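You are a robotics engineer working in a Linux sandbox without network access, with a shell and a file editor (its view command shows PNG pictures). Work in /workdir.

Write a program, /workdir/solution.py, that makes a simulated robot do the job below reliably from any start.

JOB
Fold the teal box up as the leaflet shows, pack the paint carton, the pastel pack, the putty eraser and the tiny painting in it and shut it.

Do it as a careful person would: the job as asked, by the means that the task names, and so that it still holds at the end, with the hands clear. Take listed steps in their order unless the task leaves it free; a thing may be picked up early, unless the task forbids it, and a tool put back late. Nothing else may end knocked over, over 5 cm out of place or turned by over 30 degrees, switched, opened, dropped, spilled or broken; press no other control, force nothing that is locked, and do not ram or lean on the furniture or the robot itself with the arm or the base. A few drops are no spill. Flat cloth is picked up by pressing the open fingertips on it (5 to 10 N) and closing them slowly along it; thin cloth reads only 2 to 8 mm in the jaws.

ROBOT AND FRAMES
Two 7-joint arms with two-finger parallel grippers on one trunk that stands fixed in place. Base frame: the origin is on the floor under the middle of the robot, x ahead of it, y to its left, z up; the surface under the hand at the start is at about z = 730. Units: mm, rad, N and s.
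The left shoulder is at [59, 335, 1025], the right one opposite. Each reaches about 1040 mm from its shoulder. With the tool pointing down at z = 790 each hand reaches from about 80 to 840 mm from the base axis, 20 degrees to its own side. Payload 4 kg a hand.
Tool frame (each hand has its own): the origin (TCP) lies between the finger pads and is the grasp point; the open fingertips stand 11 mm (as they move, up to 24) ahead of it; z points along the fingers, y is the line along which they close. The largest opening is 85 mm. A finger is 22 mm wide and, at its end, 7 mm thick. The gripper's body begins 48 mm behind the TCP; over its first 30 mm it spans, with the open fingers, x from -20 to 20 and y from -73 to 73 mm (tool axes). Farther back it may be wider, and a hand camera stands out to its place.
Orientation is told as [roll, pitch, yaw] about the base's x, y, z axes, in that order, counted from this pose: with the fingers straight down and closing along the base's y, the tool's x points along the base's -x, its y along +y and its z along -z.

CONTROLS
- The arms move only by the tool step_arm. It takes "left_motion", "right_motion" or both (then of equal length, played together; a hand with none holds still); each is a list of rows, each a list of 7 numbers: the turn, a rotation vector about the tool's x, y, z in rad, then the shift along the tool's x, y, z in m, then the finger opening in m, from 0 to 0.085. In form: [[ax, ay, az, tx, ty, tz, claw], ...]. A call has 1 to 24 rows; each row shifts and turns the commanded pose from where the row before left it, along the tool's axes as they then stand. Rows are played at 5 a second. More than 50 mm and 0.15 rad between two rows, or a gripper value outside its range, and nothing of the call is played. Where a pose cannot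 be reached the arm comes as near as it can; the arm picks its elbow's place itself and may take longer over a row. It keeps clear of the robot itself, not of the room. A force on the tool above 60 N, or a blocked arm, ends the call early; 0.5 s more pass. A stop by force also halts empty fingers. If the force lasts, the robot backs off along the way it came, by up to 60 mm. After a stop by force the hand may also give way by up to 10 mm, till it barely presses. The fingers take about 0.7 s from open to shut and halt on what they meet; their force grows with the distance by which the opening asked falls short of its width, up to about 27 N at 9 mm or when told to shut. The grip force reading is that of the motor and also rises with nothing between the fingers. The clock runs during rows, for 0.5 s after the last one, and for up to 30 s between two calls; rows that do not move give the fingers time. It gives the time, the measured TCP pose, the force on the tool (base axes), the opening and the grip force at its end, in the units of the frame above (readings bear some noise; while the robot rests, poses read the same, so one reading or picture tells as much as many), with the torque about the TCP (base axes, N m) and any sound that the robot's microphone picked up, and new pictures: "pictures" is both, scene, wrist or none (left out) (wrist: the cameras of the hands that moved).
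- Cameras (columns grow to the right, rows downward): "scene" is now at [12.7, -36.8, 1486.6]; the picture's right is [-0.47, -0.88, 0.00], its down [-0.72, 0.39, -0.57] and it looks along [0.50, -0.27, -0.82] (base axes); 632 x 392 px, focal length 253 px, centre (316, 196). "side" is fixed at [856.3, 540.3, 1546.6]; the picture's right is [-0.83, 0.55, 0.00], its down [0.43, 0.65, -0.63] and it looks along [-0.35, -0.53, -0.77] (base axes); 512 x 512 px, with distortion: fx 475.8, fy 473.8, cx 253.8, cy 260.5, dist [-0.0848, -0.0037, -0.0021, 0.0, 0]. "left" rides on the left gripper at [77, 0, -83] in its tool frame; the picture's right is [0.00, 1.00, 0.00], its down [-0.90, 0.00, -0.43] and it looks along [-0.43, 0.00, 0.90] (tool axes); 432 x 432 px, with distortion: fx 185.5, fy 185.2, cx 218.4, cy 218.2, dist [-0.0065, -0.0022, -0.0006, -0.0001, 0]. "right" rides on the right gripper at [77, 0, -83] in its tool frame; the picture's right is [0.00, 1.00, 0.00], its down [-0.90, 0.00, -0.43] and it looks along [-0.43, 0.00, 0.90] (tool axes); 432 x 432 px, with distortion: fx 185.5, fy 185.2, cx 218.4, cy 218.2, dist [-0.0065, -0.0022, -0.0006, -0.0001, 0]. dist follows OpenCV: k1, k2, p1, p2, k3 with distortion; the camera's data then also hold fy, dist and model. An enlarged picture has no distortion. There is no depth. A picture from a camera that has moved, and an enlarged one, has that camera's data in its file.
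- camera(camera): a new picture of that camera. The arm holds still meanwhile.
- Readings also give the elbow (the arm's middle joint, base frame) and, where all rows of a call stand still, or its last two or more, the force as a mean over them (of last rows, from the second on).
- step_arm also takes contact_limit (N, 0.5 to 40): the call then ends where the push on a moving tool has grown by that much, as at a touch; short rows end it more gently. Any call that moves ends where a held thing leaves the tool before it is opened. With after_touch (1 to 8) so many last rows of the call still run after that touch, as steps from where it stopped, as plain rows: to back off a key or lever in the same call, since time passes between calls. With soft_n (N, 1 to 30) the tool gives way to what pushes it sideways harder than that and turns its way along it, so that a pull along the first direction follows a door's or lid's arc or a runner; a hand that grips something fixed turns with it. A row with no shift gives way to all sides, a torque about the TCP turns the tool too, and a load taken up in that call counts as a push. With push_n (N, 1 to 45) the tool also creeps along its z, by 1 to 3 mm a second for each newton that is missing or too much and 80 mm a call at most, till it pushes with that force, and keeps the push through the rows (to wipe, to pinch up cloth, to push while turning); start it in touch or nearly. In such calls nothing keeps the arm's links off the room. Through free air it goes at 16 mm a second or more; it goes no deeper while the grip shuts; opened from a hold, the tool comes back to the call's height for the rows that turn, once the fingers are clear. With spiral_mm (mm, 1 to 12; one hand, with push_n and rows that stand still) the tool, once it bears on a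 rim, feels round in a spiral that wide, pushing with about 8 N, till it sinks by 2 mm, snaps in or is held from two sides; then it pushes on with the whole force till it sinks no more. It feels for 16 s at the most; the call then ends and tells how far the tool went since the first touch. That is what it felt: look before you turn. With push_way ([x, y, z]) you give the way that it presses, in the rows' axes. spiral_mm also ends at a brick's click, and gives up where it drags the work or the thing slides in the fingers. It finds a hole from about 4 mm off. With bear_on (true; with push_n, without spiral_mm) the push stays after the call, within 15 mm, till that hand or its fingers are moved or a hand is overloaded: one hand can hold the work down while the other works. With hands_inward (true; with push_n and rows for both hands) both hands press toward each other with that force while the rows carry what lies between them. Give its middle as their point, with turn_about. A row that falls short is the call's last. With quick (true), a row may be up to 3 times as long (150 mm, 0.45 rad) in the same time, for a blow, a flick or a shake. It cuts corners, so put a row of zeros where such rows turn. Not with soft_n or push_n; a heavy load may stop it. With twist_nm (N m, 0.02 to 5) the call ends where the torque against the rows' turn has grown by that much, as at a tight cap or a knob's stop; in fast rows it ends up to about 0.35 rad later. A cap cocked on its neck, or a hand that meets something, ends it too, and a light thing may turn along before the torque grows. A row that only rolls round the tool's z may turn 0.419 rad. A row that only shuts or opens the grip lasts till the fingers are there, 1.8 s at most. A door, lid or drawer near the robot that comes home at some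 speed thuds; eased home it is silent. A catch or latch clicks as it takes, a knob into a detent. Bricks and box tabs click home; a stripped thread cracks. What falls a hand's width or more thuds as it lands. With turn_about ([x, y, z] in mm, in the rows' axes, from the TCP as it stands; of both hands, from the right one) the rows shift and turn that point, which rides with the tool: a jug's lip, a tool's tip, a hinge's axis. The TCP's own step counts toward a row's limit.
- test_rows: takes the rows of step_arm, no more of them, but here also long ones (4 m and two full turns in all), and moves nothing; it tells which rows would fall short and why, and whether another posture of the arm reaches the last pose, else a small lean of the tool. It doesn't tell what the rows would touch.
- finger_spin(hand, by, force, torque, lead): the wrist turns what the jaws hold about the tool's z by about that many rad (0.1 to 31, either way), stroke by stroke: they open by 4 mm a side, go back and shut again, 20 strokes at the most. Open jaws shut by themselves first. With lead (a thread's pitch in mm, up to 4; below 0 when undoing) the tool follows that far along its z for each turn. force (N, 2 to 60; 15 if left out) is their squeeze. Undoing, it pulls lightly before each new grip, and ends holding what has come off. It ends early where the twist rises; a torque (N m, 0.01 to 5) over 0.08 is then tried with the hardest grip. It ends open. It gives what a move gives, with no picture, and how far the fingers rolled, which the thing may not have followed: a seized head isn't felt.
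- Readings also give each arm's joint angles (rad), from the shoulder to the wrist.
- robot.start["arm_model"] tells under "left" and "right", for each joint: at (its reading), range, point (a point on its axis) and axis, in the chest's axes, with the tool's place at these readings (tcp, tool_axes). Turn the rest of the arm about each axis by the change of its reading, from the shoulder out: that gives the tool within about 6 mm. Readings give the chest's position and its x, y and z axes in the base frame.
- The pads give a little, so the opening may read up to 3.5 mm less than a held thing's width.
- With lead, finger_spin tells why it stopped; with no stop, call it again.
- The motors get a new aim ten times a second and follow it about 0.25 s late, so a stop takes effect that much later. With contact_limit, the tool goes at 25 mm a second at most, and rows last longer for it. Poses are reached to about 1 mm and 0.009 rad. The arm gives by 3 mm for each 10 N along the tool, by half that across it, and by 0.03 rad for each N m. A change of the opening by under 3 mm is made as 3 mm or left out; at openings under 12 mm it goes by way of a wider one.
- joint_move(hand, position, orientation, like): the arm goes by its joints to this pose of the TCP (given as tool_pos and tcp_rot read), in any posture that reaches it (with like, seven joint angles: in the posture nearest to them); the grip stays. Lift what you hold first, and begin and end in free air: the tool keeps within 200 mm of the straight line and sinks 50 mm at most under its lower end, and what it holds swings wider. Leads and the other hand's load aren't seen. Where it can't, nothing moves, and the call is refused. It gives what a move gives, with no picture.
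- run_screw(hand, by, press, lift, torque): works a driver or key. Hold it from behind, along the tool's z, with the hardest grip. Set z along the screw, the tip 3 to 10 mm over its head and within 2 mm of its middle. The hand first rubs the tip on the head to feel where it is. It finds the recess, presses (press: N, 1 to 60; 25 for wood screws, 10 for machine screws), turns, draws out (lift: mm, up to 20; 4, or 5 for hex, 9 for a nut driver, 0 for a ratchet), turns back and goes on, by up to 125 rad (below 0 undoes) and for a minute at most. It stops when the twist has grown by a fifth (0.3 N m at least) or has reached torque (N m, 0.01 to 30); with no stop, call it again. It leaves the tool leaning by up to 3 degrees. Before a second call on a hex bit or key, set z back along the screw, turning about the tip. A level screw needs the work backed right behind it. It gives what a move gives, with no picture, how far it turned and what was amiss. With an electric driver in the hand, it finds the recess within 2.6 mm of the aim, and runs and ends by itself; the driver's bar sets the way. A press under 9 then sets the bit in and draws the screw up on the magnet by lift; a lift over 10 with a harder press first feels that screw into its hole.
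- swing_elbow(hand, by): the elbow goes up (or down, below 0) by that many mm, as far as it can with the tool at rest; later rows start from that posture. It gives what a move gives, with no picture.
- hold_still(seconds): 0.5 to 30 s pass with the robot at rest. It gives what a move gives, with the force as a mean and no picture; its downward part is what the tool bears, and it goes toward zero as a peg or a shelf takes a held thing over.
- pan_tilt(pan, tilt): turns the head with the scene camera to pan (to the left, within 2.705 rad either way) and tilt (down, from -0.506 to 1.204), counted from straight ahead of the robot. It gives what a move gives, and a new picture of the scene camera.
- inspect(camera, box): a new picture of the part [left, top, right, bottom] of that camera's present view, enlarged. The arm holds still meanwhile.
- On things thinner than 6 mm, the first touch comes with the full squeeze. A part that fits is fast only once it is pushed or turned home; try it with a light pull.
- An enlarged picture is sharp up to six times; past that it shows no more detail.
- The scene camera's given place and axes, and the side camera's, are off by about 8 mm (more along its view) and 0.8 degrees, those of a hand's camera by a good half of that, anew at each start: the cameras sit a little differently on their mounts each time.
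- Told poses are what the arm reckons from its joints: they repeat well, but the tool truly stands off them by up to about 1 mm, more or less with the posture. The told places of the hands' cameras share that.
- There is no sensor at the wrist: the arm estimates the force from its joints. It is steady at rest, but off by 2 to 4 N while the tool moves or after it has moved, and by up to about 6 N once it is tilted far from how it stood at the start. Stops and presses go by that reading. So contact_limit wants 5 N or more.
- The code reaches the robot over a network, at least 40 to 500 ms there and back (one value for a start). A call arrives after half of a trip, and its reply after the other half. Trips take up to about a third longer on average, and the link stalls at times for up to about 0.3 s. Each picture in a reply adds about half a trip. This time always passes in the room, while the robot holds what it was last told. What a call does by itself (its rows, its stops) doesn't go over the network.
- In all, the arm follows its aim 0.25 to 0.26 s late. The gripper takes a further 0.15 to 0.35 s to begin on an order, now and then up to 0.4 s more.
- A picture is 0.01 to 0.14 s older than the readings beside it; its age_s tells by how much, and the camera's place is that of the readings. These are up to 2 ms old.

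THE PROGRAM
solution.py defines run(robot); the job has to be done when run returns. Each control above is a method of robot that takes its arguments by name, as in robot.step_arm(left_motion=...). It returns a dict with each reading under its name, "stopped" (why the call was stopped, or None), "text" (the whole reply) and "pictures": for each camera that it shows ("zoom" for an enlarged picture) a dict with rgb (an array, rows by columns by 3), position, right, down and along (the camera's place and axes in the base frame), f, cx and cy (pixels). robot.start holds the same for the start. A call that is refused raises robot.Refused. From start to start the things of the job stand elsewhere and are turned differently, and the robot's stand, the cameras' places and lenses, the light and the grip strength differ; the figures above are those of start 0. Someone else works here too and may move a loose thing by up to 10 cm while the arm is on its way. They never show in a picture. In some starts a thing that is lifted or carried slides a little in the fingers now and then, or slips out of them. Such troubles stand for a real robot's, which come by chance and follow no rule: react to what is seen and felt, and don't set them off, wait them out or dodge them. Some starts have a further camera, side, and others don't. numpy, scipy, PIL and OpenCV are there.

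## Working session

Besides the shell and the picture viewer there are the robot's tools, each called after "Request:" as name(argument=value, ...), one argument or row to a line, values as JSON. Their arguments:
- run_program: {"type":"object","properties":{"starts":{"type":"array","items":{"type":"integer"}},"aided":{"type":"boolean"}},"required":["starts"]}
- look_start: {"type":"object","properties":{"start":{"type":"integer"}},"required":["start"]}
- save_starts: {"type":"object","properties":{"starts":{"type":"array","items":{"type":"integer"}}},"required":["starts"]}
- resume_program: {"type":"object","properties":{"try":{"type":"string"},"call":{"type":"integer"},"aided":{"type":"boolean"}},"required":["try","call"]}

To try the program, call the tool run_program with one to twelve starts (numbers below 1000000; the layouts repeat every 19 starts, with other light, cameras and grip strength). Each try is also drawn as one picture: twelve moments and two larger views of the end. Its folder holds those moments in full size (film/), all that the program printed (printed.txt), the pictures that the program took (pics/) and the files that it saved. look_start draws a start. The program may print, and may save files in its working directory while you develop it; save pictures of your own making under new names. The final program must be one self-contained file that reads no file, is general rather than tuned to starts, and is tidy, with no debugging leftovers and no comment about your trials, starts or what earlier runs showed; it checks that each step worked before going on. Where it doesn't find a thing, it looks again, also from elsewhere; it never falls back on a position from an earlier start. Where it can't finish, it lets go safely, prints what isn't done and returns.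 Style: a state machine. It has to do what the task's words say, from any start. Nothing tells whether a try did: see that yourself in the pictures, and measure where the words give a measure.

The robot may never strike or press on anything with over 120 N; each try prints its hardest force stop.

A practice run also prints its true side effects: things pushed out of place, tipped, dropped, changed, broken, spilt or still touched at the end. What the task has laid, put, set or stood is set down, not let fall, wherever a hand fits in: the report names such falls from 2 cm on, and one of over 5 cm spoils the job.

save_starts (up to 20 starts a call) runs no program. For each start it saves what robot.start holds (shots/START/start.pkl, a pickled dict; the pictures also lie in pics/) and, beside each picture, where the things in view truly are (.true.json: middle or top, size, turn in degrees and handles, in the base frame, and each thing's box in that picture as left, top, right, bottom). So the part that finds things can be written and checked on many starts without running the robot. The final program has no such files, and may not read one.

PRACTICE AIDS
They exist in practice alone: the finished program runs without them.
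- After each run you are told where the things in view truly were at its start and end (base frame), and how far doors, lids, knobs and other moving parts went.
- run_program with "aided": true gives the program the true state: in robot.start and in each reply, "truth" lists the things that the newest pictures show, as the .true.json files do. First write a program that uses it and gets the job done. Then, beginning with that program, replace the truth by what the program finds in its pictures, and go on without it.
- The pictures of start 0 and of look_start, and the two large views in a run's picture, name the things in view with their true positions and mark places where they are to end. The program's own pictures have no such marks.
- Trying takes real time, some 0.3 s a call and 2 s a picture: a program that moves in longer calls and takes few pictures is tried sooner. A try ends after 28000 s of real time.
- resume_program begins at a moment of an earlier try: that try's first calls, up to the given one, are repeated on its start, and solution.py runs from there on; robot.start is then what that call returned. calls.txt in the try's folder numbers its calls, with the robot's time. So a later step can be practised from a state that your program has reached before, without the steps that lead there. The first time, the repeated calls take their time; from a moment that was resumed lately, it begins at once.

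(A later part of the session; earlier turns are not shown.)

View /workdir/runs/002_start0/pics/001_zoom.png

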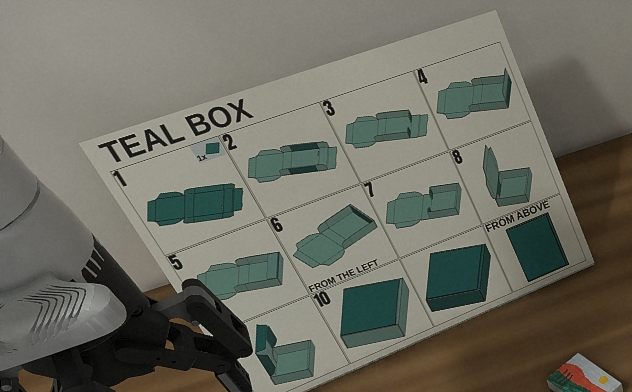

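View /workdir/runs/002_start0/pics/005_zoom.png

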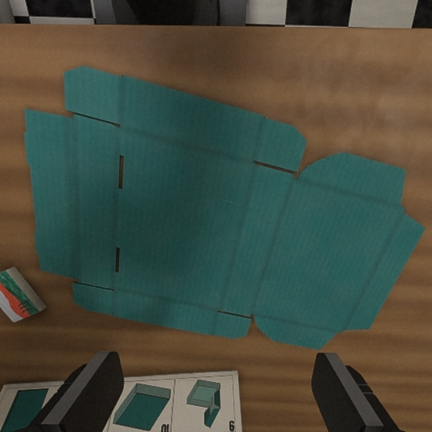

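View /workdir/runs/002_start0/film.png

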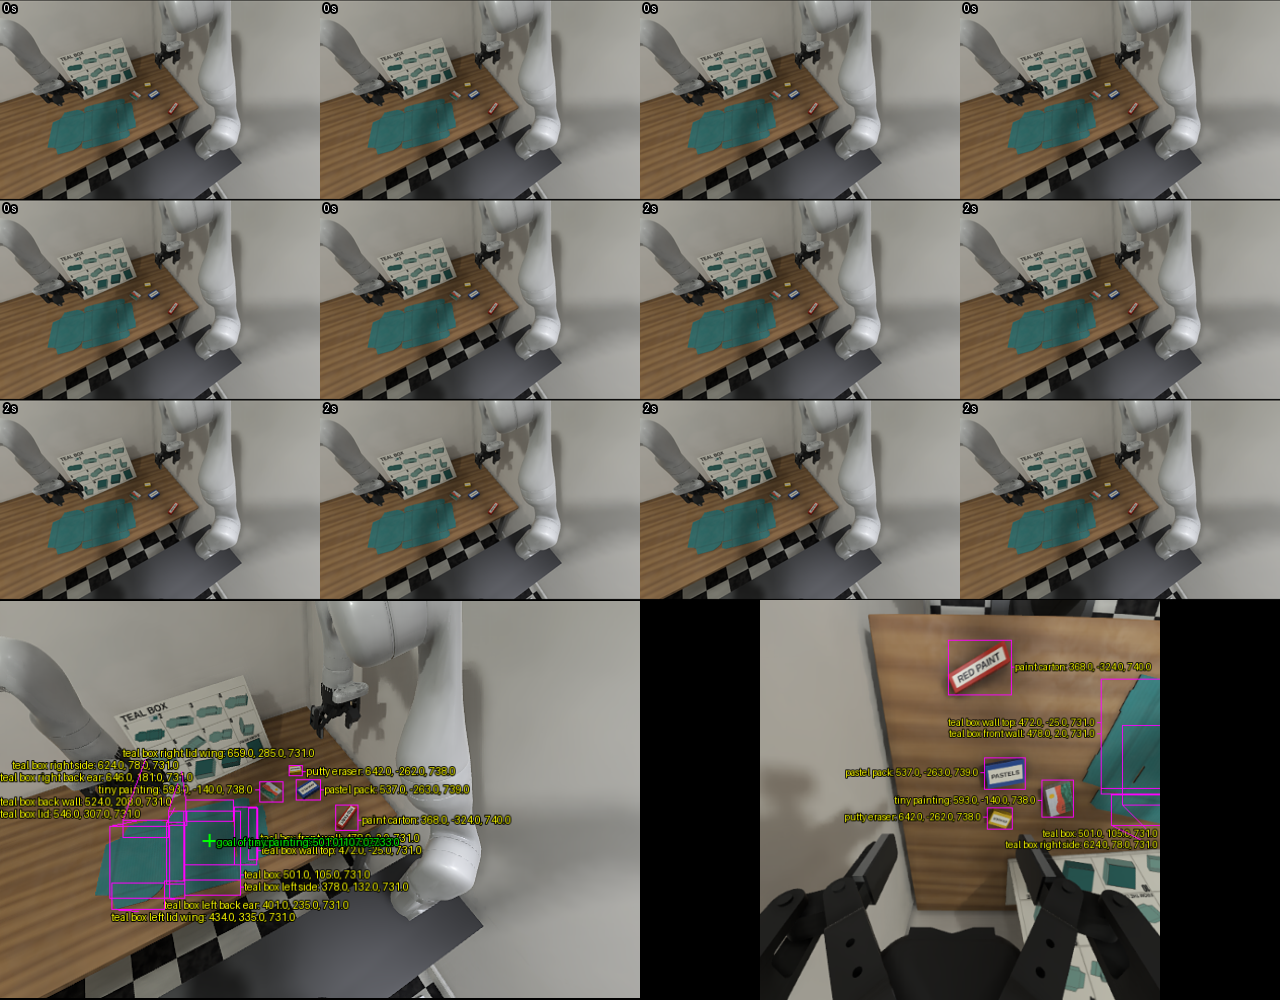

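```bash
cd /workdir; cat > solution.py <<'E'
import numpy as np
from scipy.spatial.transform import Rotation as Rot
R0=np.diag([-1.,1,-1])
def rpy(v): return Rot.from_euler('xyz',v).as_matrix()@R0
def run(robot):
    st=robot.start
    def move(h,p,R,w,st):
        p0=np.array(st[h+'_tool_pos']);Ra=rpy(st[h+'_tcp_rot'])
        rv=Rot.from_matrix(Ra.T@R).as_rotvec()
        n=int(max(np.linalg.norm(p-p0)/40,np.linalg.norm(rv)/.12))+1
        rows=[]
        for i in range(n):
            Ri=Ra@Rot.from_rotvec(rv*i/n).as_matrix()
            rows.append(list(rv/n)+list(Ri.T@(p-p0)/n/1000)+[w])
        r=robot.step_arm(**{h+'_motion':rows},pictures='both')
        print(r['text']);return r
    st=move('right',np.array([450,-400,1000.]),rpy([0,0,0]),.085,st)
    st=move('left',np.array([560,110,960.]),rpy([0,-.7,0]),.085,st)
    robot.inspect(camera='left',box=[40,40,392,330])
    for i in range(4):
      for j in range(3):
        robot.inspect(camera='left',box=[60+i*75,60+j*70,60+i*75+100,60+j*70+100])
E
```

```text
(no output)
```

Request:
run_program(
  starts=[0],
)

```text
start 0: the program ran to its end; ended at 9 s after 15 calls; force stops 0; side effects: none; picture: runs/003_start0/film.png
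truly, at the start (base frame, mm): teal box middle [501.0, 105.0, 731.0], turned -13.0 degrees; paint carton middle [368.0, -324.0, 740.0], turned 117.0 degrees; teal box inside top [501.0, 107.0, 733.0], turned -13.0 degrees; pastel pack middle [537.0, -263.0, 739.0], turned 101.0 degrees; putty eraser middle [642.0, -262.0, 738.0], turned -108.0 degrees; tiny painting middle [593.0, -140.0, 738.0], turned -158.0 degrees; teal box back wall middle [524.0, 208.0, 731.0], turned to -0.0 degrees (shut 90.0, open 0.0); teal box right back ear middle [646.0, 181.0, 731.0], turned to 0.0 degrees (shut 90.0, open 0.0); teal box left back ear middle [401.0, 235.0, 731.0], turned to 0.0 degrees (shut 90.0, open 0.0); teal box lid middle [546.0, 307.0, 731.0], turned to 0.0 degrees (shut 90.0, open 0.0); teal box right side middle [624.0, 78.0, 731.0], turned to 0.0 degrees (shut 90.0, open 0.0); teal box left side middle [378.0, 132.0, 731.0], turned to 0.0 degrees (shut 90.0, open 0.0); teal box front wall middle [478.0, 2.0, 731.0], turned to -0.0 degrees (shut 90.0, open 0.0); teal box right lid wing middle [659.0, 285.0, 731.0], turned to 0.0 degrees (shut 90.0, open 0.0); teal box left lid wing middle [434.0, 335.0, 731.0], turned to 0.0 degrees (shut 90.0, open 0.0); teal box wall top middle [472.0, -25.0, 731.0], turned to -0.0 degrees (shut 90.0, open 0.0)
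truly, at the end (base frame, mm): teal box middle [501.0, 105.0, 731.0], turned -13.0 degrees; paint carton middle [368.0, -324.0, 740.0], turned 117.0 degrees; teal box inside top [501.0, 107.0, 733.0], turned -13.0 degrees; pastel pack middle [537.0, -263.0, 739.0], turned 101.0 degrees; putty eraser middle [642.0, -262.0, 738.0], turned -108.0 degrees; tiny painting middle [593.0, -140.0, 738.0], turned -158.0 degrees; teal box right side middle [624.0, 78.0, 731.0], turned to 0.0 degrees (shut 90.0, open 0.0); teal box back wall middle [524.0, 208.0, 731.0], turned to -0.0 degrees (shut 90.0, open 0.0); teal box right back ear middle [646.0, 181.0, 731.0], turned to 0.0 degrees (shut 90.0, open 0.0); teal box front wall middle [478.0, 2.0, 731.0], turned to -0.0 degrees (shut 90.0, open 0.0); teal box right front ear middle [600.0, -27.0, 731.0], turned to -0.0 degrees (shut 90.0, open 0.0); teal box wall top middle [472.0, -25.0, 731.0], turned to -0.0 degrees (shut 90.0, open 0.0); teal box left side middle [378.0, 132.0, 731.0], turned to 0.0 degrees (shut 90.0, open 0.0); teal box inner wall middle [466.0, -51.0, 731.0], turned to 0.0 degrees (shut 90.0, open 0.0); teal box lid middle [546.0, 307.0, 731.0], turned to 0.0 degrees (shut 90.0, open 0.0); teal box right lid wing middle [659.0, 285.0, 731.0], turned to 0.0 degrees (shut 90.0, open 0.0)
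truly, parts that move: teal box back wall turns from 90 (shut) to 0 (open) degrees: -0 at the start, -0 to -0 on the way, -0 at the end; teal box right back ear turns from 90 (shut) to 0 (open) degrees: 0 at the start, 0 to 0 on the way, 0 at the end; teal box left back ear turns from 90 (shut) to 0 (open) degrees: 0 at the start, 0 to 0 on the way, 0 at the end; teal box lid turns from 90 (shut) to 0 (open) degrees: 0 at the start, 0 to 0 on the way, 0 at the end; teal box right side turns from 90 (shut) to 0 (open) degrees: 0 at the start, 0 to 0 on the way, 0 at the end; teal box left side turns from 90 (shut) to 0 (open) degrees: 0 at the start, 0 to 0 on the way, 0 at the end; teal box front wall turns from 90 (shut) to 0 (open) degrees: -0 at the start, -0 to -0 on the way, -0 at the end; teal box right lid wing turns from 90 (shut) to 0 (open) degrees: 0 at the start, 0 to 0 on the way, 0 at the end
time: 1.2
left_tool_pos: [516.3, 170.3, 994.8]
left_tcp_rot: [0.0, 0.0, 0.002]
left_wrist_force: [-0.3, 0.0, 0.1]
left_wrist_torque: [0.01, -0.06, -0.07]
left_width: 85.2
left_gripper_force: 0.0
left_joint angles: [-0.244, 0.677, -1.061, 1.408, 0.588, 1.395, 2.318]
left_elbow: [309.0, 400.9, 1355.9]
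right_tool_pos: [449.3, -400.4, 999.8]
right_tcp_rot: [0.002, -0.004, 0.0]
right_wrist_force: [-0.8, 2.3, 2.0]
right_wrist_torque: [-0.24, -0.15, 0.03]
right_width: 85.2
right_gripper_force: 0.1
right_joint angles: [0.538, 0.339, 0.97, 1.744, -0.3, 1.215, -2.63]
right_elbow: [188.0, -262.8, 1420.1]
right joints allow a turn about the tool's z of: [1.222, -6.109]
chest position: [-0.1, -0.0, 1024.6]
chest axes: [[1.0, 0.0, 0.0], [0.0, 1.0, 0.0], [0.0, 0.0, 1.0]]
head pan, tilt: [-0.492, 0.963]
time: 3.6
left_tool_pos: [560.0, 110.0, 960.4]
left_tcp_rot: [-0.002, -0.698, 0.002]
left_wrist_force: [-0.3, -0.4, 1.1]
left_wrist_torque: [0.11, 0.02, -0.02]
left_width: 85.2
left_gripper_force: 0.0
left_joint angles: [0.201, 0.429, -0.572, 1.972, 1.347, 0.651, 1.395]
left_elbow: [229.9, 302.0, 1409.0]
right_tool_pos: [449.9, -399.6, 1000.0]
right_tcp_rot: [-0.002, 0.0, 0.0]
right_wrist_force: [-0.2, 1.4, 0.0]
right_wrist_torque: [-0.17, -0.16, -0.01]
right_width: 85.2
right_gripper_force: 0.2
right_joint angles: [0.541, 0.342, 0.97, 1.74, -0.298, 1.218, -2.634]
right_elbow: [189.0, -262.1, 1420.1]
left joints allow a turn about the tool's z of: [1.571, -6.283]
chest position: [-0.1, -0.0, 1024.6]
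chest axes: [[1.0, 0.0, 0.0], [0.0, 1.0, -0.0001], [0.0, 0.0001, 1.0]]
head pan, tilt: [-0.492, 0.963]
```

```bash
cd /workdir; ls runs/003_start0/pics/*.png; python3 -c "
import cv2,glob,numpy as np
fs=sorted(glob.glob('runs/003_start0/pics/*zoom.png'))
a=cv2.imread(fs[0])[::-1,::-1]
cv2.imwrite('pics/l0.png',cv2.resize(a,None,fx=2,fy=2))
"
```

```text
runs/003_start0/pics/000_left.png
runs/003_start0/pics/000_right.png
runs/003_start0/pics/000_scene.png
runs/003_start0/pics/000_side.png
runs/003_start0/pics/001_right.png
runs/003_start0/pics/001_scene.png
runs/003_start0/pics/002_left.png
runs/003_start0/pics/002_scene.png
runs/003_start0/pics/003_zoom.png
runs/003_start0/pics/004_zoom.png
runs/003_start0/pics/005_zoom.png
runs/003_start0/pics/006_zoom.png
runs/003_start0/pics/007_zoom.png
runs/003_start0/pics/008_zoom.png
runs/003_start0/pics/009_zoom.png
runs/003_start0/pics/010_zoom.png
runs/003_start0/pics/011_zoom.png
runs/003_start0/pics/012_zoom.png
runs/003_start0/pics/013_zoom.png
runs/003_start0/pics/014_zoom.png
runs/003_start0/pics/015_zoom.png
```

View /workdir/pics/l0.png

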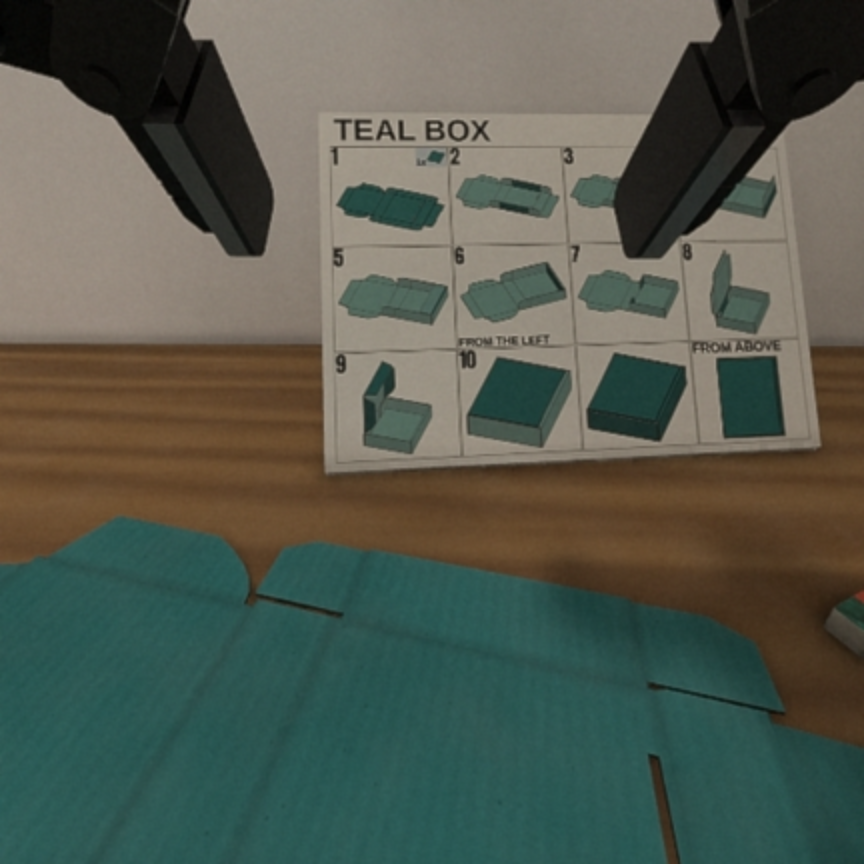

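```bash
cd /workdir; cat > solution.py <<'E'
import numpy as np
from scipy.spatial.transform import Rotation as Rot
R0=np.diag([-1.,1,-1])
def rpy(v): return Rot.from_euler('xyz',v).as_matrix()@R0
def run(robot):
    st=robot.start
    def move(h,p,R,w,st):
        p0=np.array(st[h+'_tool_pos']);Ra=rpy(st[h+'_tcp_rot'])
        rv=Rot.from_matrix(Ra.T@R).as_rotvec()
        n=int(max(np.linalg.norm(p-p0)/40,np.linalg.norm(rv)/.12))+1
        rows=[]
        for i in range(n):
            Ri=Ra@Rot.from_rotvec(rv*i/n).as_matrix()
            rows.append(list(rv/n)+list(Ri.T@(p-p0)/n/1000)+[w])
        rows+=[[0]*6+[w]]*3
        r=robot.step_arm(**{h+'_motion':rows},pictures='wrist')
        return r
    st=move('right',np.array([450,-450,1000.]),rpy([0,0,0]),.085,st)
    st=move('left',np.array([680,20,1010.]),rpy([0,-.9,0]),.085,st)
    robot.inspect(camera='left',box=[60,0,372,280])
    for i in range(4):
      for j in range(3):
        robot.inspect(camera='left',box=[90+i*60,40+j*55,90+i*60+80,40+j*55+80])
    st=move('left',np.array([600,130,960.]),rpy([0,0.44,0]),.085,st)
    for i in range(4):
      for j in range(2):
        robot.inspect(camera='left',box=[10+i*100,80+j*110,10+i*100+120,80+j*110+120])
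E
```

```text
(no output)
```

Request:
run_program(
  starts=[0],
)

```text
start 0: the program ran to its end; ended at 17 s after 24 calls; force stops 0; side effects: none; picture: runs/004_start0/film.png
truly, at the start (base frame, mm): teal box middle [501.0, 105.0, 731.0], turned -13.0 degrees; paint carton middle [368.0, -324.0, 740.0], turned 117.0 degrees; teal box inside top [501.0, 107.0, 733.0], turned -13.0 degrees; pastel pack middle [537.0, -263.0, 739.0], turned 101.0 degrees; putty eraser middle [642.0, -262.0, 738.0], turned -108.0 degrees; tiny painting middle [593.0, -140.0, 738.0], turned -158.0 degrees; teal box back wall middle [524.0, 208.0, 731.0], turned to -0.0 degrees (shut 90.0, open 0.0); teal box right back ear middle [646.0, 181.0, 731.0], turned to 0.0 degrees (shut 90.0, open 0.0); teal box left back ear middle [401.0, 235.0, 731.0], turned to 0.0 degrees (shut 90.0, open 0.0); teal box lid middle [546.0, 307.0, 731.0], turned to 0.0 degrees (shut 90.0, open 0.0); teal box right side middle [624.0, 78.0, 731.0], turned to 0.0 degrees (shut 90.0, open 0.0); teal box left side middle [378.0, 132.0, 731.0], turned to 0.0 degrees (shut 90.0, open 0.0); teal box front wall middle [478.0, 2.0, 731.0], turned to -0.0 degrees (shut 90.0, open 0.0); teal box right lid wing middle [659.0, 285.0, 731.0], turned to 0.0 degrees (shut 90.0, open 0.0); teal box left lid wing middle [434.0, 335.0, 731.0], turned to 0.0 degrees (shut 90.0, open 0.0); teal box wall top middle [472.0, -25.0, 731.0], turned to -0.0 degrees (shut 90.0, open 0.0)
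truly, at the end (base frame, mm): teal box middle [501.0, 105.0, 731.0], turned -13.0 degrees; paint carton middle [368.0, -324.0, 740.0], turned 117.0 degrees; teal box inside top [501.0, 107.0, 733.0], turned -13.0 degrees; pastel pack middle [537.0, -263.0, 739.0], turned 101.0 degrees; putty eraser middle [642.0, -262.0, 738.0], turned -108.0 degrees; tiny painting middle [593.0, -140.0, 738.0], turned -158.0 degrees; teal box right side middle [624.0, 78.0, 731.0], turned to 0.0 degrees (shut 90.0, open 0.0); teal box right back ear middle [646.0, 181.0, 731.0], turned to 0.0 degrees (shut 90.0, open 0.0); teal box back wall middle [524.0, 208.0, 731.0], turned to -0.0 degrees (shut 90.0, open 0.0); teal box right front ear middle [600.0, -27.0, 731.0], turned to -0.0 degrees (shut 90.0, open 0.0); teal box right lid wing middle [659.0, 285.0, 731.0], turned to 0.0 degrees (shut 90.0, open 0.0); teal box front wall middle [478.0, 2.0, 731.0], turned to -0.0 degrees (shut 90.0, open 0.0); teal box lid middle [546.0, 307.0, 731.0], turned to 0.0 degrees (shut 90.0, open 0.0); teal box wall top middle [472.0, -25.0, 731.0], turned to -0.0 degrees (shut 90.0, open 0.0); box leaflet middle [849.0, -7.0, 863.0], turned -85.0 degrees; teal box inner wall middle [466.0, -51.0, 731.0], turned to 0.0 degrees (shut 90.0, open 0.0)
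truly, parts that move: teal box back wall turns from 90 (shut) to 0 (open) degrees: -0 at the start, -0 to -0 on the way, -0 at the end; teal box right back ear turns from 90 (shut) to 0 (open) degrees: 0 at the start, 0 to 0 on the way, 0 at the end; teal box left back ear turns from 90 (shut) to 0 (open) degrees: 0 at the start, 0 to 0 on the way, 0 at the end; teal box lid turns from 90 (shut) to 0 (open) degrees: 0 at the start, 0 to 0 on the way, 0 at the end; teal box right side turns from 90 (shut) to 0 (open) degrees: 0 at the start, 0 to 0 on the way, 0 at the end; teal box left side turns from 90 (shut) to 0 (open) degrees: 0 at the start, 0 to 0 on the way, 0 at the end; teal box front wall turns from 90 (shut) to 0 (open) degrees: -0 at the start, -0 to -0 on the way, -0 at the end; teal box right lid wing turns from 90 (shut) to 0 (open) degrees: 0 at the start, 0 to 0 on the way, 0 at the end
```

```bash
cd /workdir; ls runs/004_start0/pics/*.png; python3 -c "
import cv2,glob,numpy as np
fs=sorted(glob.glob('runs/004_start0/pics/*zoom.png'))
ims=[cv2.imread(f) for f in fs]
cv2.imwrite('pics/l0.png',cv2.resize(ims[0][::-1,::-1],None,fx=2,fy=2))
a=np.hstack([np.vstack(ims[1+3*i:4+3*i]) for i in range(4)])[::-1,::-1]
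cv2.imwrite('pics/l1.png',cv2.convertScaleAbs(a,alpha=1.6))
a=np.hstack([np.vstack(ims[13+2*i:15+2*i]) for i in range(4)])
cv2.imwrite('pics/l2.png',cv2.convertScaleAbs(a,alpha=1.6))
"
```

```text
runs/004_start0/pics/000_left.png
runs/004_start0/pics/000_right.png
runs/004_start0/pics/000_scene.png
runs/004_start0/pics/000_side.png
runs/004_start0/pics/001_right.png
runs/004_start0/pics/002_left.png
runs/004_start0/pics/004_zoom.png
runs/004_start0/pics/005_zoom.png
runs/004_start0/pics/006_zoom.png
runs/004_start0/pics/007_zoom.png
runs/004_start0/pics/008_zoom.png
runs/004_start0/pics/009_zoom.png
runs/004_start0/pics/010_zoom.png
runs/004_start0/pics/011_zoom.png
runs/004_start0/pics/012_zoom.png
runs/004_start0/pics/013_zoom.png
runs/004_start0/pics/014_zoom.png
runs/004_start0/pics/015_zoom.png
runs/004_start0/pics/016_zoom.png
runs/004_start0/pics/017_left.png
runs/004_start0/pics/019_zoom.png
runs/004_start0/pics/020_zoom.png
runs/004_start0/pics/021_zoom.png
runs/004_start0/pics/022_zoom.png
runs/004_start0/pics/023_zoom.png
runs/004_start0/pics/024_zoom.png
runs/004_start0/pics/025_zoom.png
runs/004_start0/pics/026_zoom.png
```

View /workdir/pics/l1.png

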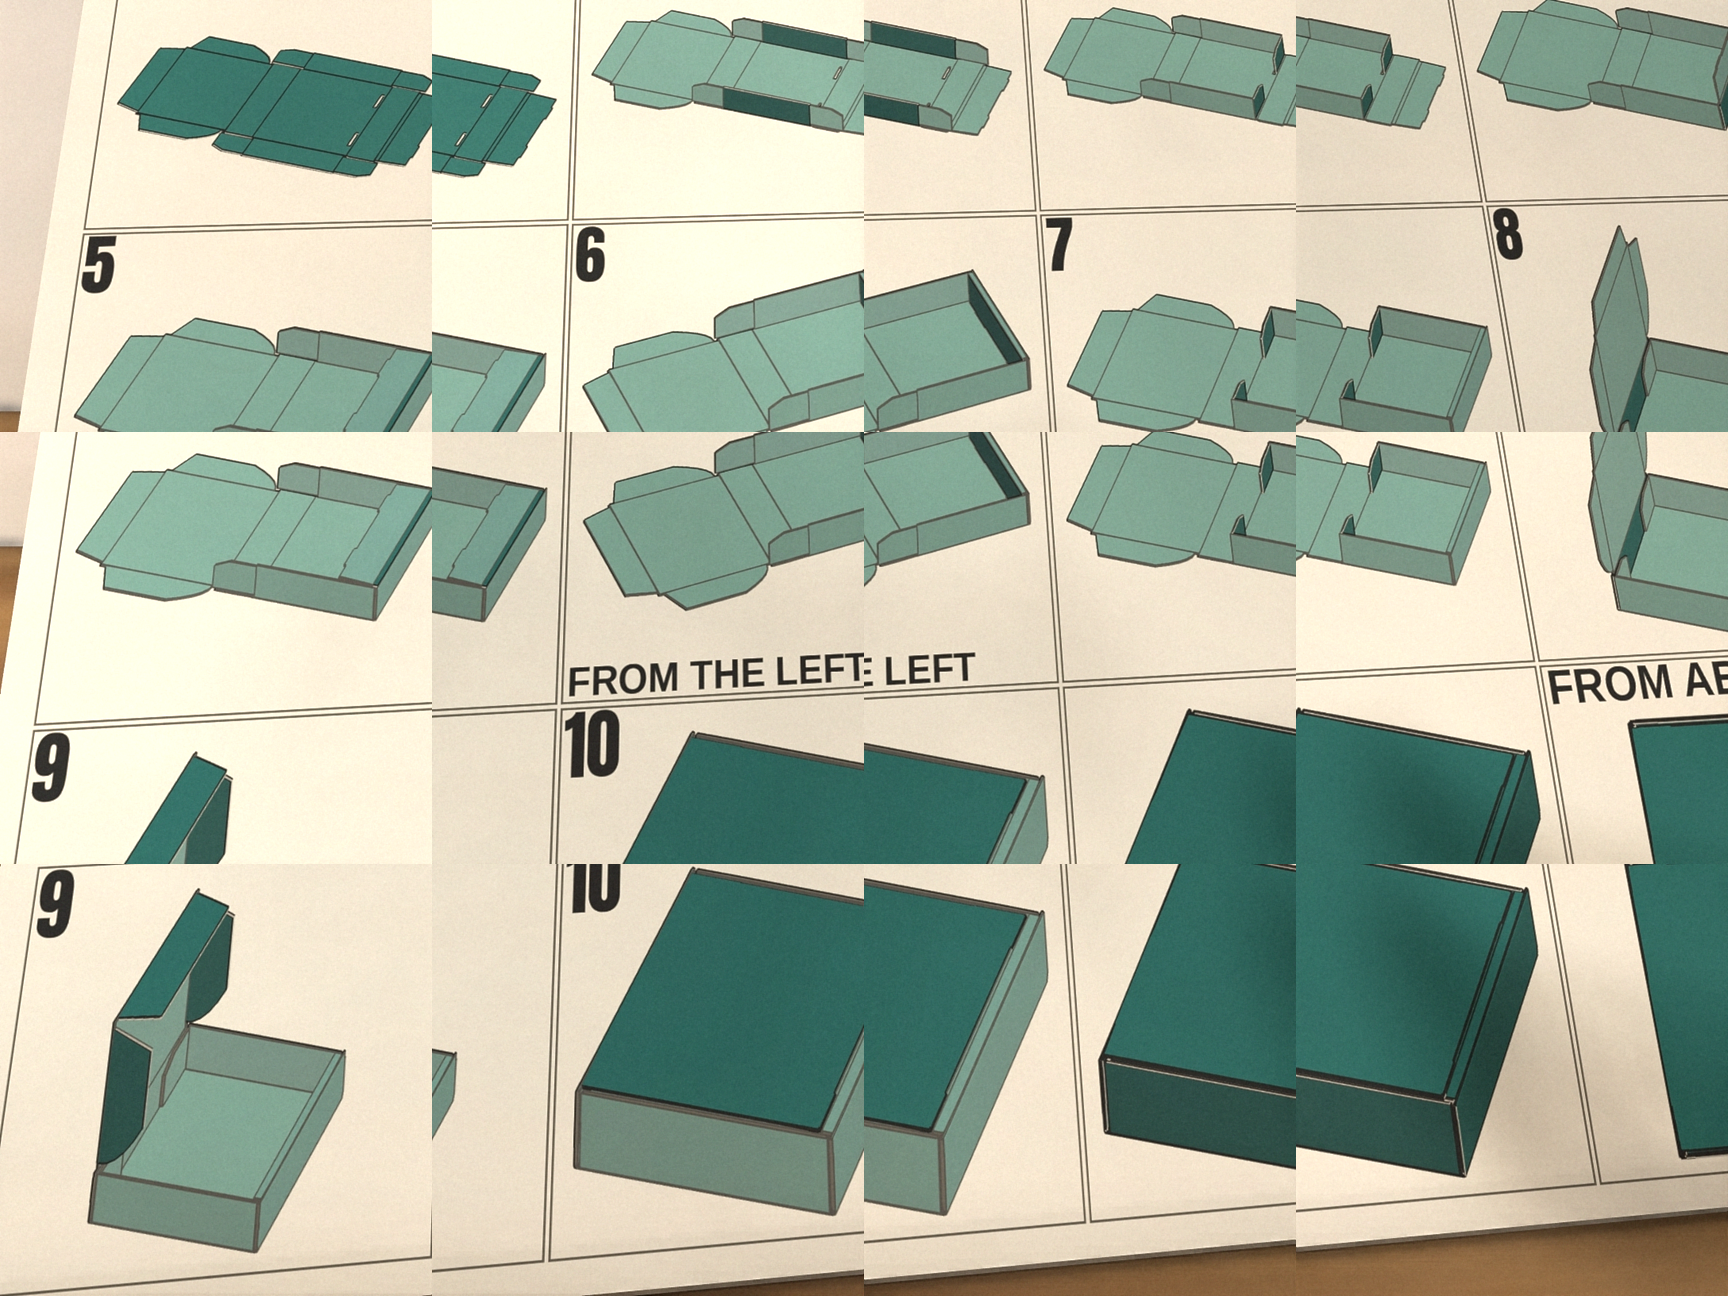

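View /workdir/pics/l2.png

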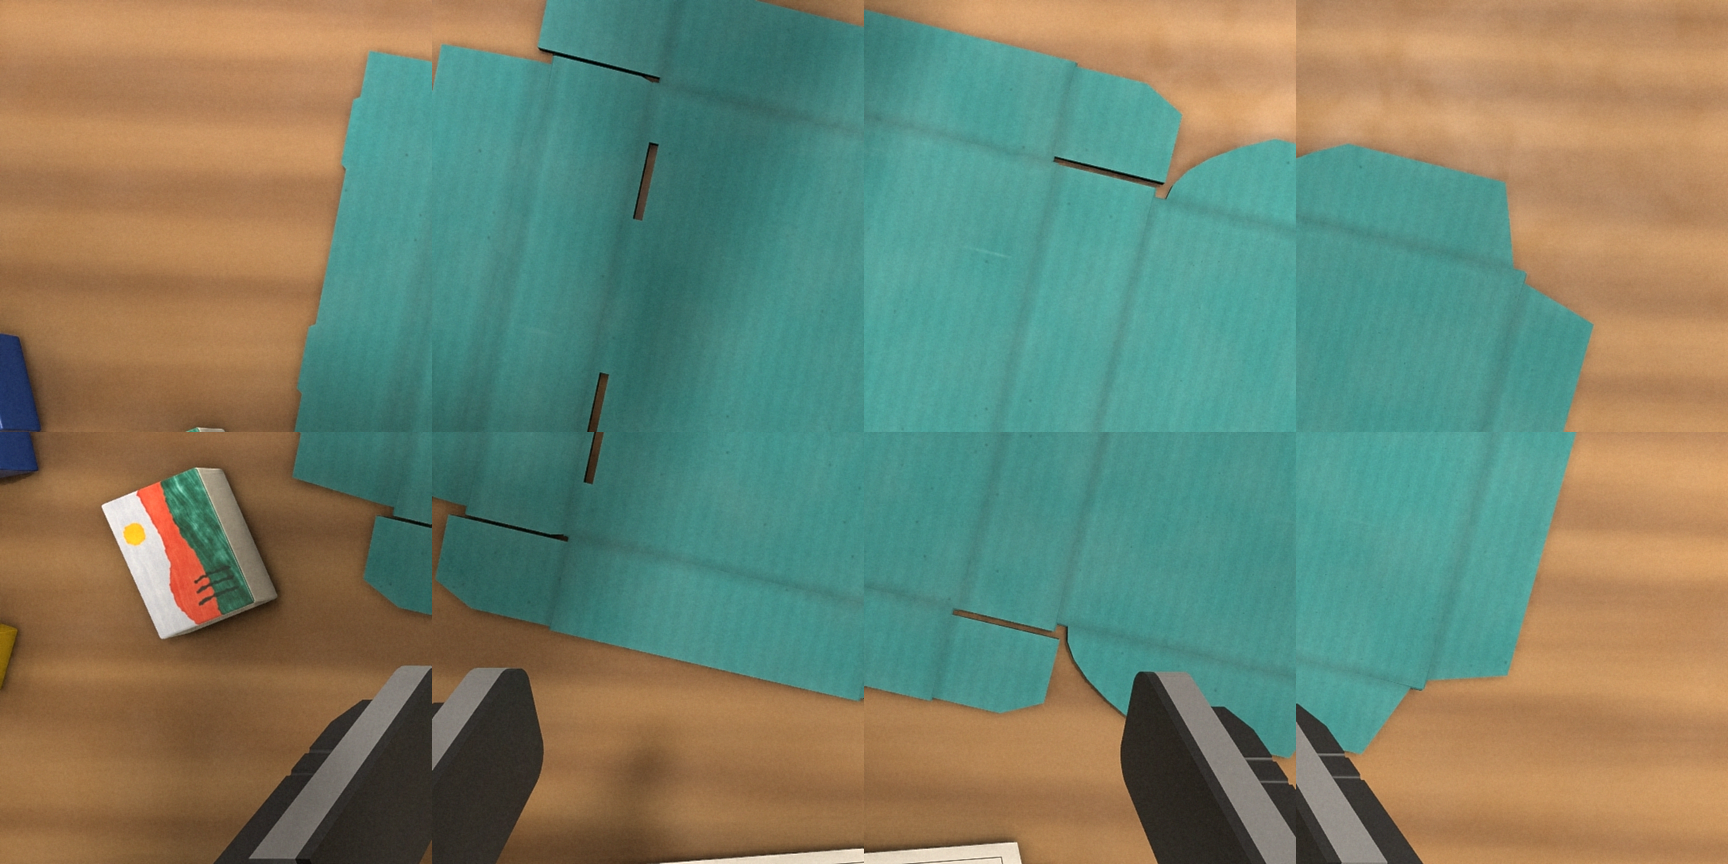

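```bash
cd /workdir; cat > rect.py <<'E'
import cv2,glob,json,numpy as np
def load(f):
    c=json.load(open(f[:-4]+'.json')); c['rgb']=cv2.imread(f)[:,:,::-1]; return c
def proj(c,P):
    d=P-np.array(c['position'])
    x=d@np.array(c['right']);y=d@np.array(c['down']);z=d@np.array(c['along'])
    x=x/z;y=y/z
    if 'dist' in c:
        k1,k2,p1,p2,k3=c['dist'];r2=x*x+y*y;g=1+k1*r2+k2*r2*r2+k3*r2**3
        x,y=x*g+2*p1*x*y+p2*(r2+2*x*x),y*g+p1*(r2+2*y*y)+2*p2*x*y
    return np.stack([x*c['f']+c['cx'],y*c.get('fy',c['f'])+c['cy']],-1)
if __name__=='__main__':
    fs=sorted(glob.glob('runs/004_start0/pics/*zoom.png'))[13:]
    print(open(fs[0][:-4]+'.json').read())
    a=np.radians(-12.6);S=3
    u,v=np.meshgrid(np.arange(-170,170,1/S),np.arange(-210,350,1/S),indexing='ij')
    P=np.stack([501+u*np.cos(a)-v*np.sin(a),105+u*np.sin(a)+v*np.cos(a),u*0+733],-1)
    out=np.zeros(u.shape+(3,),np.uint8)
    for f in ['runs/004_start0/pics/017_left.png']+fs:
        c=load(f);q=proj(c,P).astype(np.float32)
        im=cv2.remap(c['rgb'],q[...,0],q[...,1],cv2.INTER_LINEAR)
        ok=(q>1).all(-1)&(q<430).all(-1);out[ok]=im[ok]
    out=cv2.convertScaleAbs(out[:,:,::-1],alpha=1.8)
    for x in range(-200,350,20):
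        cv2.putText(out,str(x),((x+210)*S-10,15),0,.4,(255,255,255));cv2.line(out,((x+210)*S,20),((x+210)*S,35),(255,255,255))
    for x in range(-160,170,20):
        cv2.putText(out,str(x),(0,(x+170)*S+4),0,.4,(255,255,255));cv2.line(out,(35,(x+170)*S),(50,(x+170)*S),(255,255,255))
    cv2.imwrite('pics/top.png',out)
E
python3 rect.py; pip list 2>/dev/null
```

```text
{"position": [562.2, 124.4, 1066.8], "right": [-0.0045, 1.0, 0.0016], "down": [0.9983, 0.0044, 0.0586], "along": [0.0586, 0.0018, -0.9983], "f": 646.8, "cx": 740.6, "cy": 493.3, "age_s": 0.027}
```

View /workdir/pics/top.png

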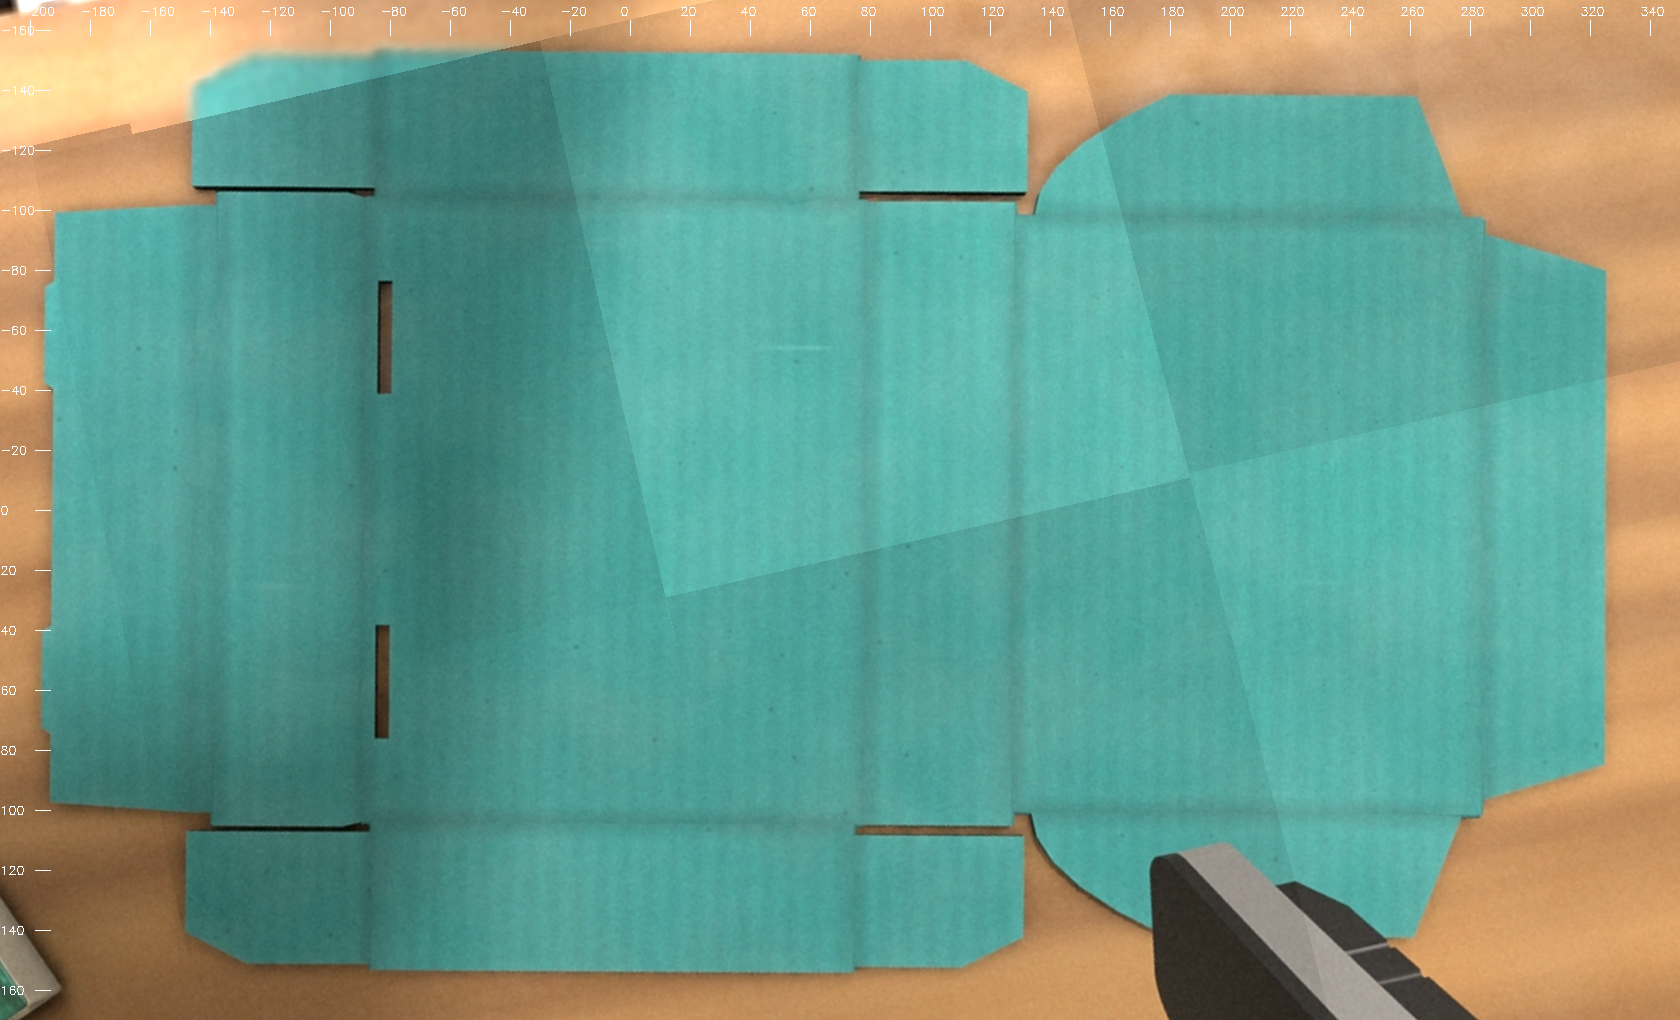

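```bash
cd /workdir; cat > info2.py <<'E'
import json,glob,pickle,numpy as np,collections,cv2
np.set_printoptions(precision=1,suppress=True)
D=collections.defaultdict(list)
for s in range(19):
    th={}
    for f in glob.glob(f'shots/{s}/pics/*.true.json'):
        for t in json.load(open(f))['things']: th[t['name']]=t
    b=th['teal box'];c=np.array(b['centre']);a=np.radians(b['yaw'])
    if 'teal box lid' in th:
        d=np.array(th['teal box lid']['centre'])-c; a=np.arctan2(d[1],d[0])-np.pi/2
    R=np.array([[np.cos(a),np.sin(a),0],[-np.sin(a),np.cos(a),0],[0,0,1]])
    for n,t in th.items():
        if 'pivot' in t: D[n].append(np.r_[R@(t['centre']-c),R@(t['pivot']-c),R@t['axis'],R@(t['handles'][0]-c) if 'handles' in t else [0,0,0],t['shut_open']])
    print(s,[n[9:] for n in th if 'pivot' in th[n]])
for n in D: print(n,len(D[n]),np.mean(D[n],0))
ims=[cv2.imread(f'shots/{s}/pics/000_scene.png') for s in range(19)]
ims.append(ims[0]*0)
cv2.imwrite('pics/all.png',np.vstack([np.hstack([im[40:350,:480] for im in ims[i*4:i*4+4]]) for i in range(5)]))
E
python3 info2.py
```

```text
0 ['back wall', 'right back ear', 'left back ear', 'lid', 'right side', 'left side', 'front wall', 'right lid wing', 'left lid wing', 'wall top']
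1 ['left lid wing', 'right side', 'back wall', 'right back ear', 'front wall', 'right front ear', 'left back ear', 'wall top', 'lid flap', 'left side']
2 ['right side', 'right front ear', 'right back ear', 'front wall', 'wall top', 'inner wall', 'back wall', 'right lid wing', 'left side']
3 ['left side', 'left back ear', 'back wall', 'left front ear', 'front wall', 'wall top', 'inner wall', 'left lid wing', 'right side', 'lid']
4 ['left side', 'left back ear', 'left front ear', 'back wall', 'front wall', 'left lid wing', 'wall top', 'inner wall', 'lid', 'right side']
5 ['left side', 'left front ear', 'left back ear', 'left lid wing', 'front wall', 'inner wall', 'back wall', 'wall top', 'lid', 'right side']
6 ['right side', 'right front ear', 'front wall', 'right back ear', 'wall top', 'back wall', 'inner wall', 'left side', 'left front ear']
7 ['left side', 'back wall', 'left back ear', 'front wall', 'left front ear', 'wall top', 'lid', 'right side', 'left lid wing', 'right back ear']
8 ['left side', 'left back ear', 'left front ear', 'back wall', 'front wall', 'wall top', 'left lid wing', 'inner wall', 'lid', 'right side']
9 ['right back ear', 'right side', 'back wall', 'right lid wing', 'right front ear', 'lid', 'front wall', 'wall top', 'left back ear']
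10 ['left side', 'left back ear', 'back wall', 'left front ear', 'front wall', 'inner wall', 'left lid wing', 'wall top', 'lid', 'right side']
11 ['front wall', 'left side', 'back wall', 'wall top', 'left front ear', 'right side', 'left back ear', 'inner wall', 'right front ear', 'right back ear']
12 ['right side', 'front wall', 'back wall', 'right front ear', 'right back ear', 'wall top', 'inner wall', 'left side', 'left front ear', 'left back ear']
13 ['left side', 'left back ear', 'back wall', 'left front ear', 'front wall', 'left lid wing', 'wall top', 'lid', 'inner wall', 'right side']
14 ['front wall', 'wall top', 'right side', 'back wall', 'left side', 'inner wall', 'right front ear', 'left front ear', 'right back ear', 'left back ear']
15 ['right side', 'back wall', 'front wall', 'wall top', 'right back ear', 'left side', 'right front ear', 'inner wall', 'left back ear', 'left front ear']
16 ['back wall', 'right side', 'right back ear', 'front wall', 'left side', 'left back ear', 'wall top', 'right front ear', 'lid']
17 ['left side', 'left back ear', 'left front ear', 'back wall', 'front wall', 'left lid wing', 'wall top', 'lid', 'inner wall', 'right side']
18 ['left side', 'left back ear', 'back wall', 'left front ear', 'front wall', 'left lid wing', 'lid', 'wall top', 'inner wall', 'right side']
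teal box back wall 19 [ -0.  105.6   0.   -0.1  81.5   0.    1.   -0.    0.    0.    0.    0.
  90.    0. ]
teal box right back ear 11 [125.3 105.3   0.  126.2  78.2   0.    1.   -0.    0.  121.3 125.9   0.
  90.    0. ]
teal box left back ear 17 [-125.6  105.2    0.  -126.3   78.2    0.     1.    -0.     0.  -115.9
  125.6    0.    90.     0. ]
teal box lid 12 [  0.  206.4   0.   -0.1 129.7   0.    1.   -0.    0.    0.    0.    0.
  90.    0. ]
teal box right side 19 [125.7  -0.    0.  101.3  -0.    0.   -0.   -1.    0.    0.    0.    0.
  90.    0. ]
teal box left side 18 [-125.6   -0.2    0.  -101.5   -0.2    0.    -0.     1.     0.     0.
    0.     0.    90.     0. ]
teal box front wall 19 [  -0.1 -105.9    0.    -0.1  -81.7    0.    -1.     0.     0.     0.
    0.     0.    90.     0. ]
teal box right lid wing 3 [115.2 210.    0.   96.8 207.    0.    0.   -1.    0.  128.8 220.7   0.
  90.    0. ]
teal box left lid wing 11 [-115.7  209.3    0.   -97.3  206.3    0.    -0.     1.     0.  -129.3
  220.2    0.    90.     0. ]
teal box wall top 19 [   0.1 -133.3    0.     0.1 -129.7    0.    -1.     0.     0.     0.
    0.     0.    90.     0. ]
teal box right front ear 9 [ 125.7 -107.4    0.   126.5  -78.2    0.    -1.     0.     0.   121.4
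 -130.3    0.    90.     0. ]
teal box lid flap 1 [ -1.6 301.8   0.   -0.8 282.1   0.    1.    0.    0.   -1.2 314.    0.
  90.    0. ]
teal box inner wall 14 [   0.1 -160.3    0.     0.  -136.5    0.    -1.    -0.     0.     0.
 -176.     0.    90.     0. ]
teal box left front ear 14 [-125.6 -107.5    0.  -126.4  -78.3    0.    -1.     0.     0.  -116.
 -130.3    0.    90.     0. ]
```

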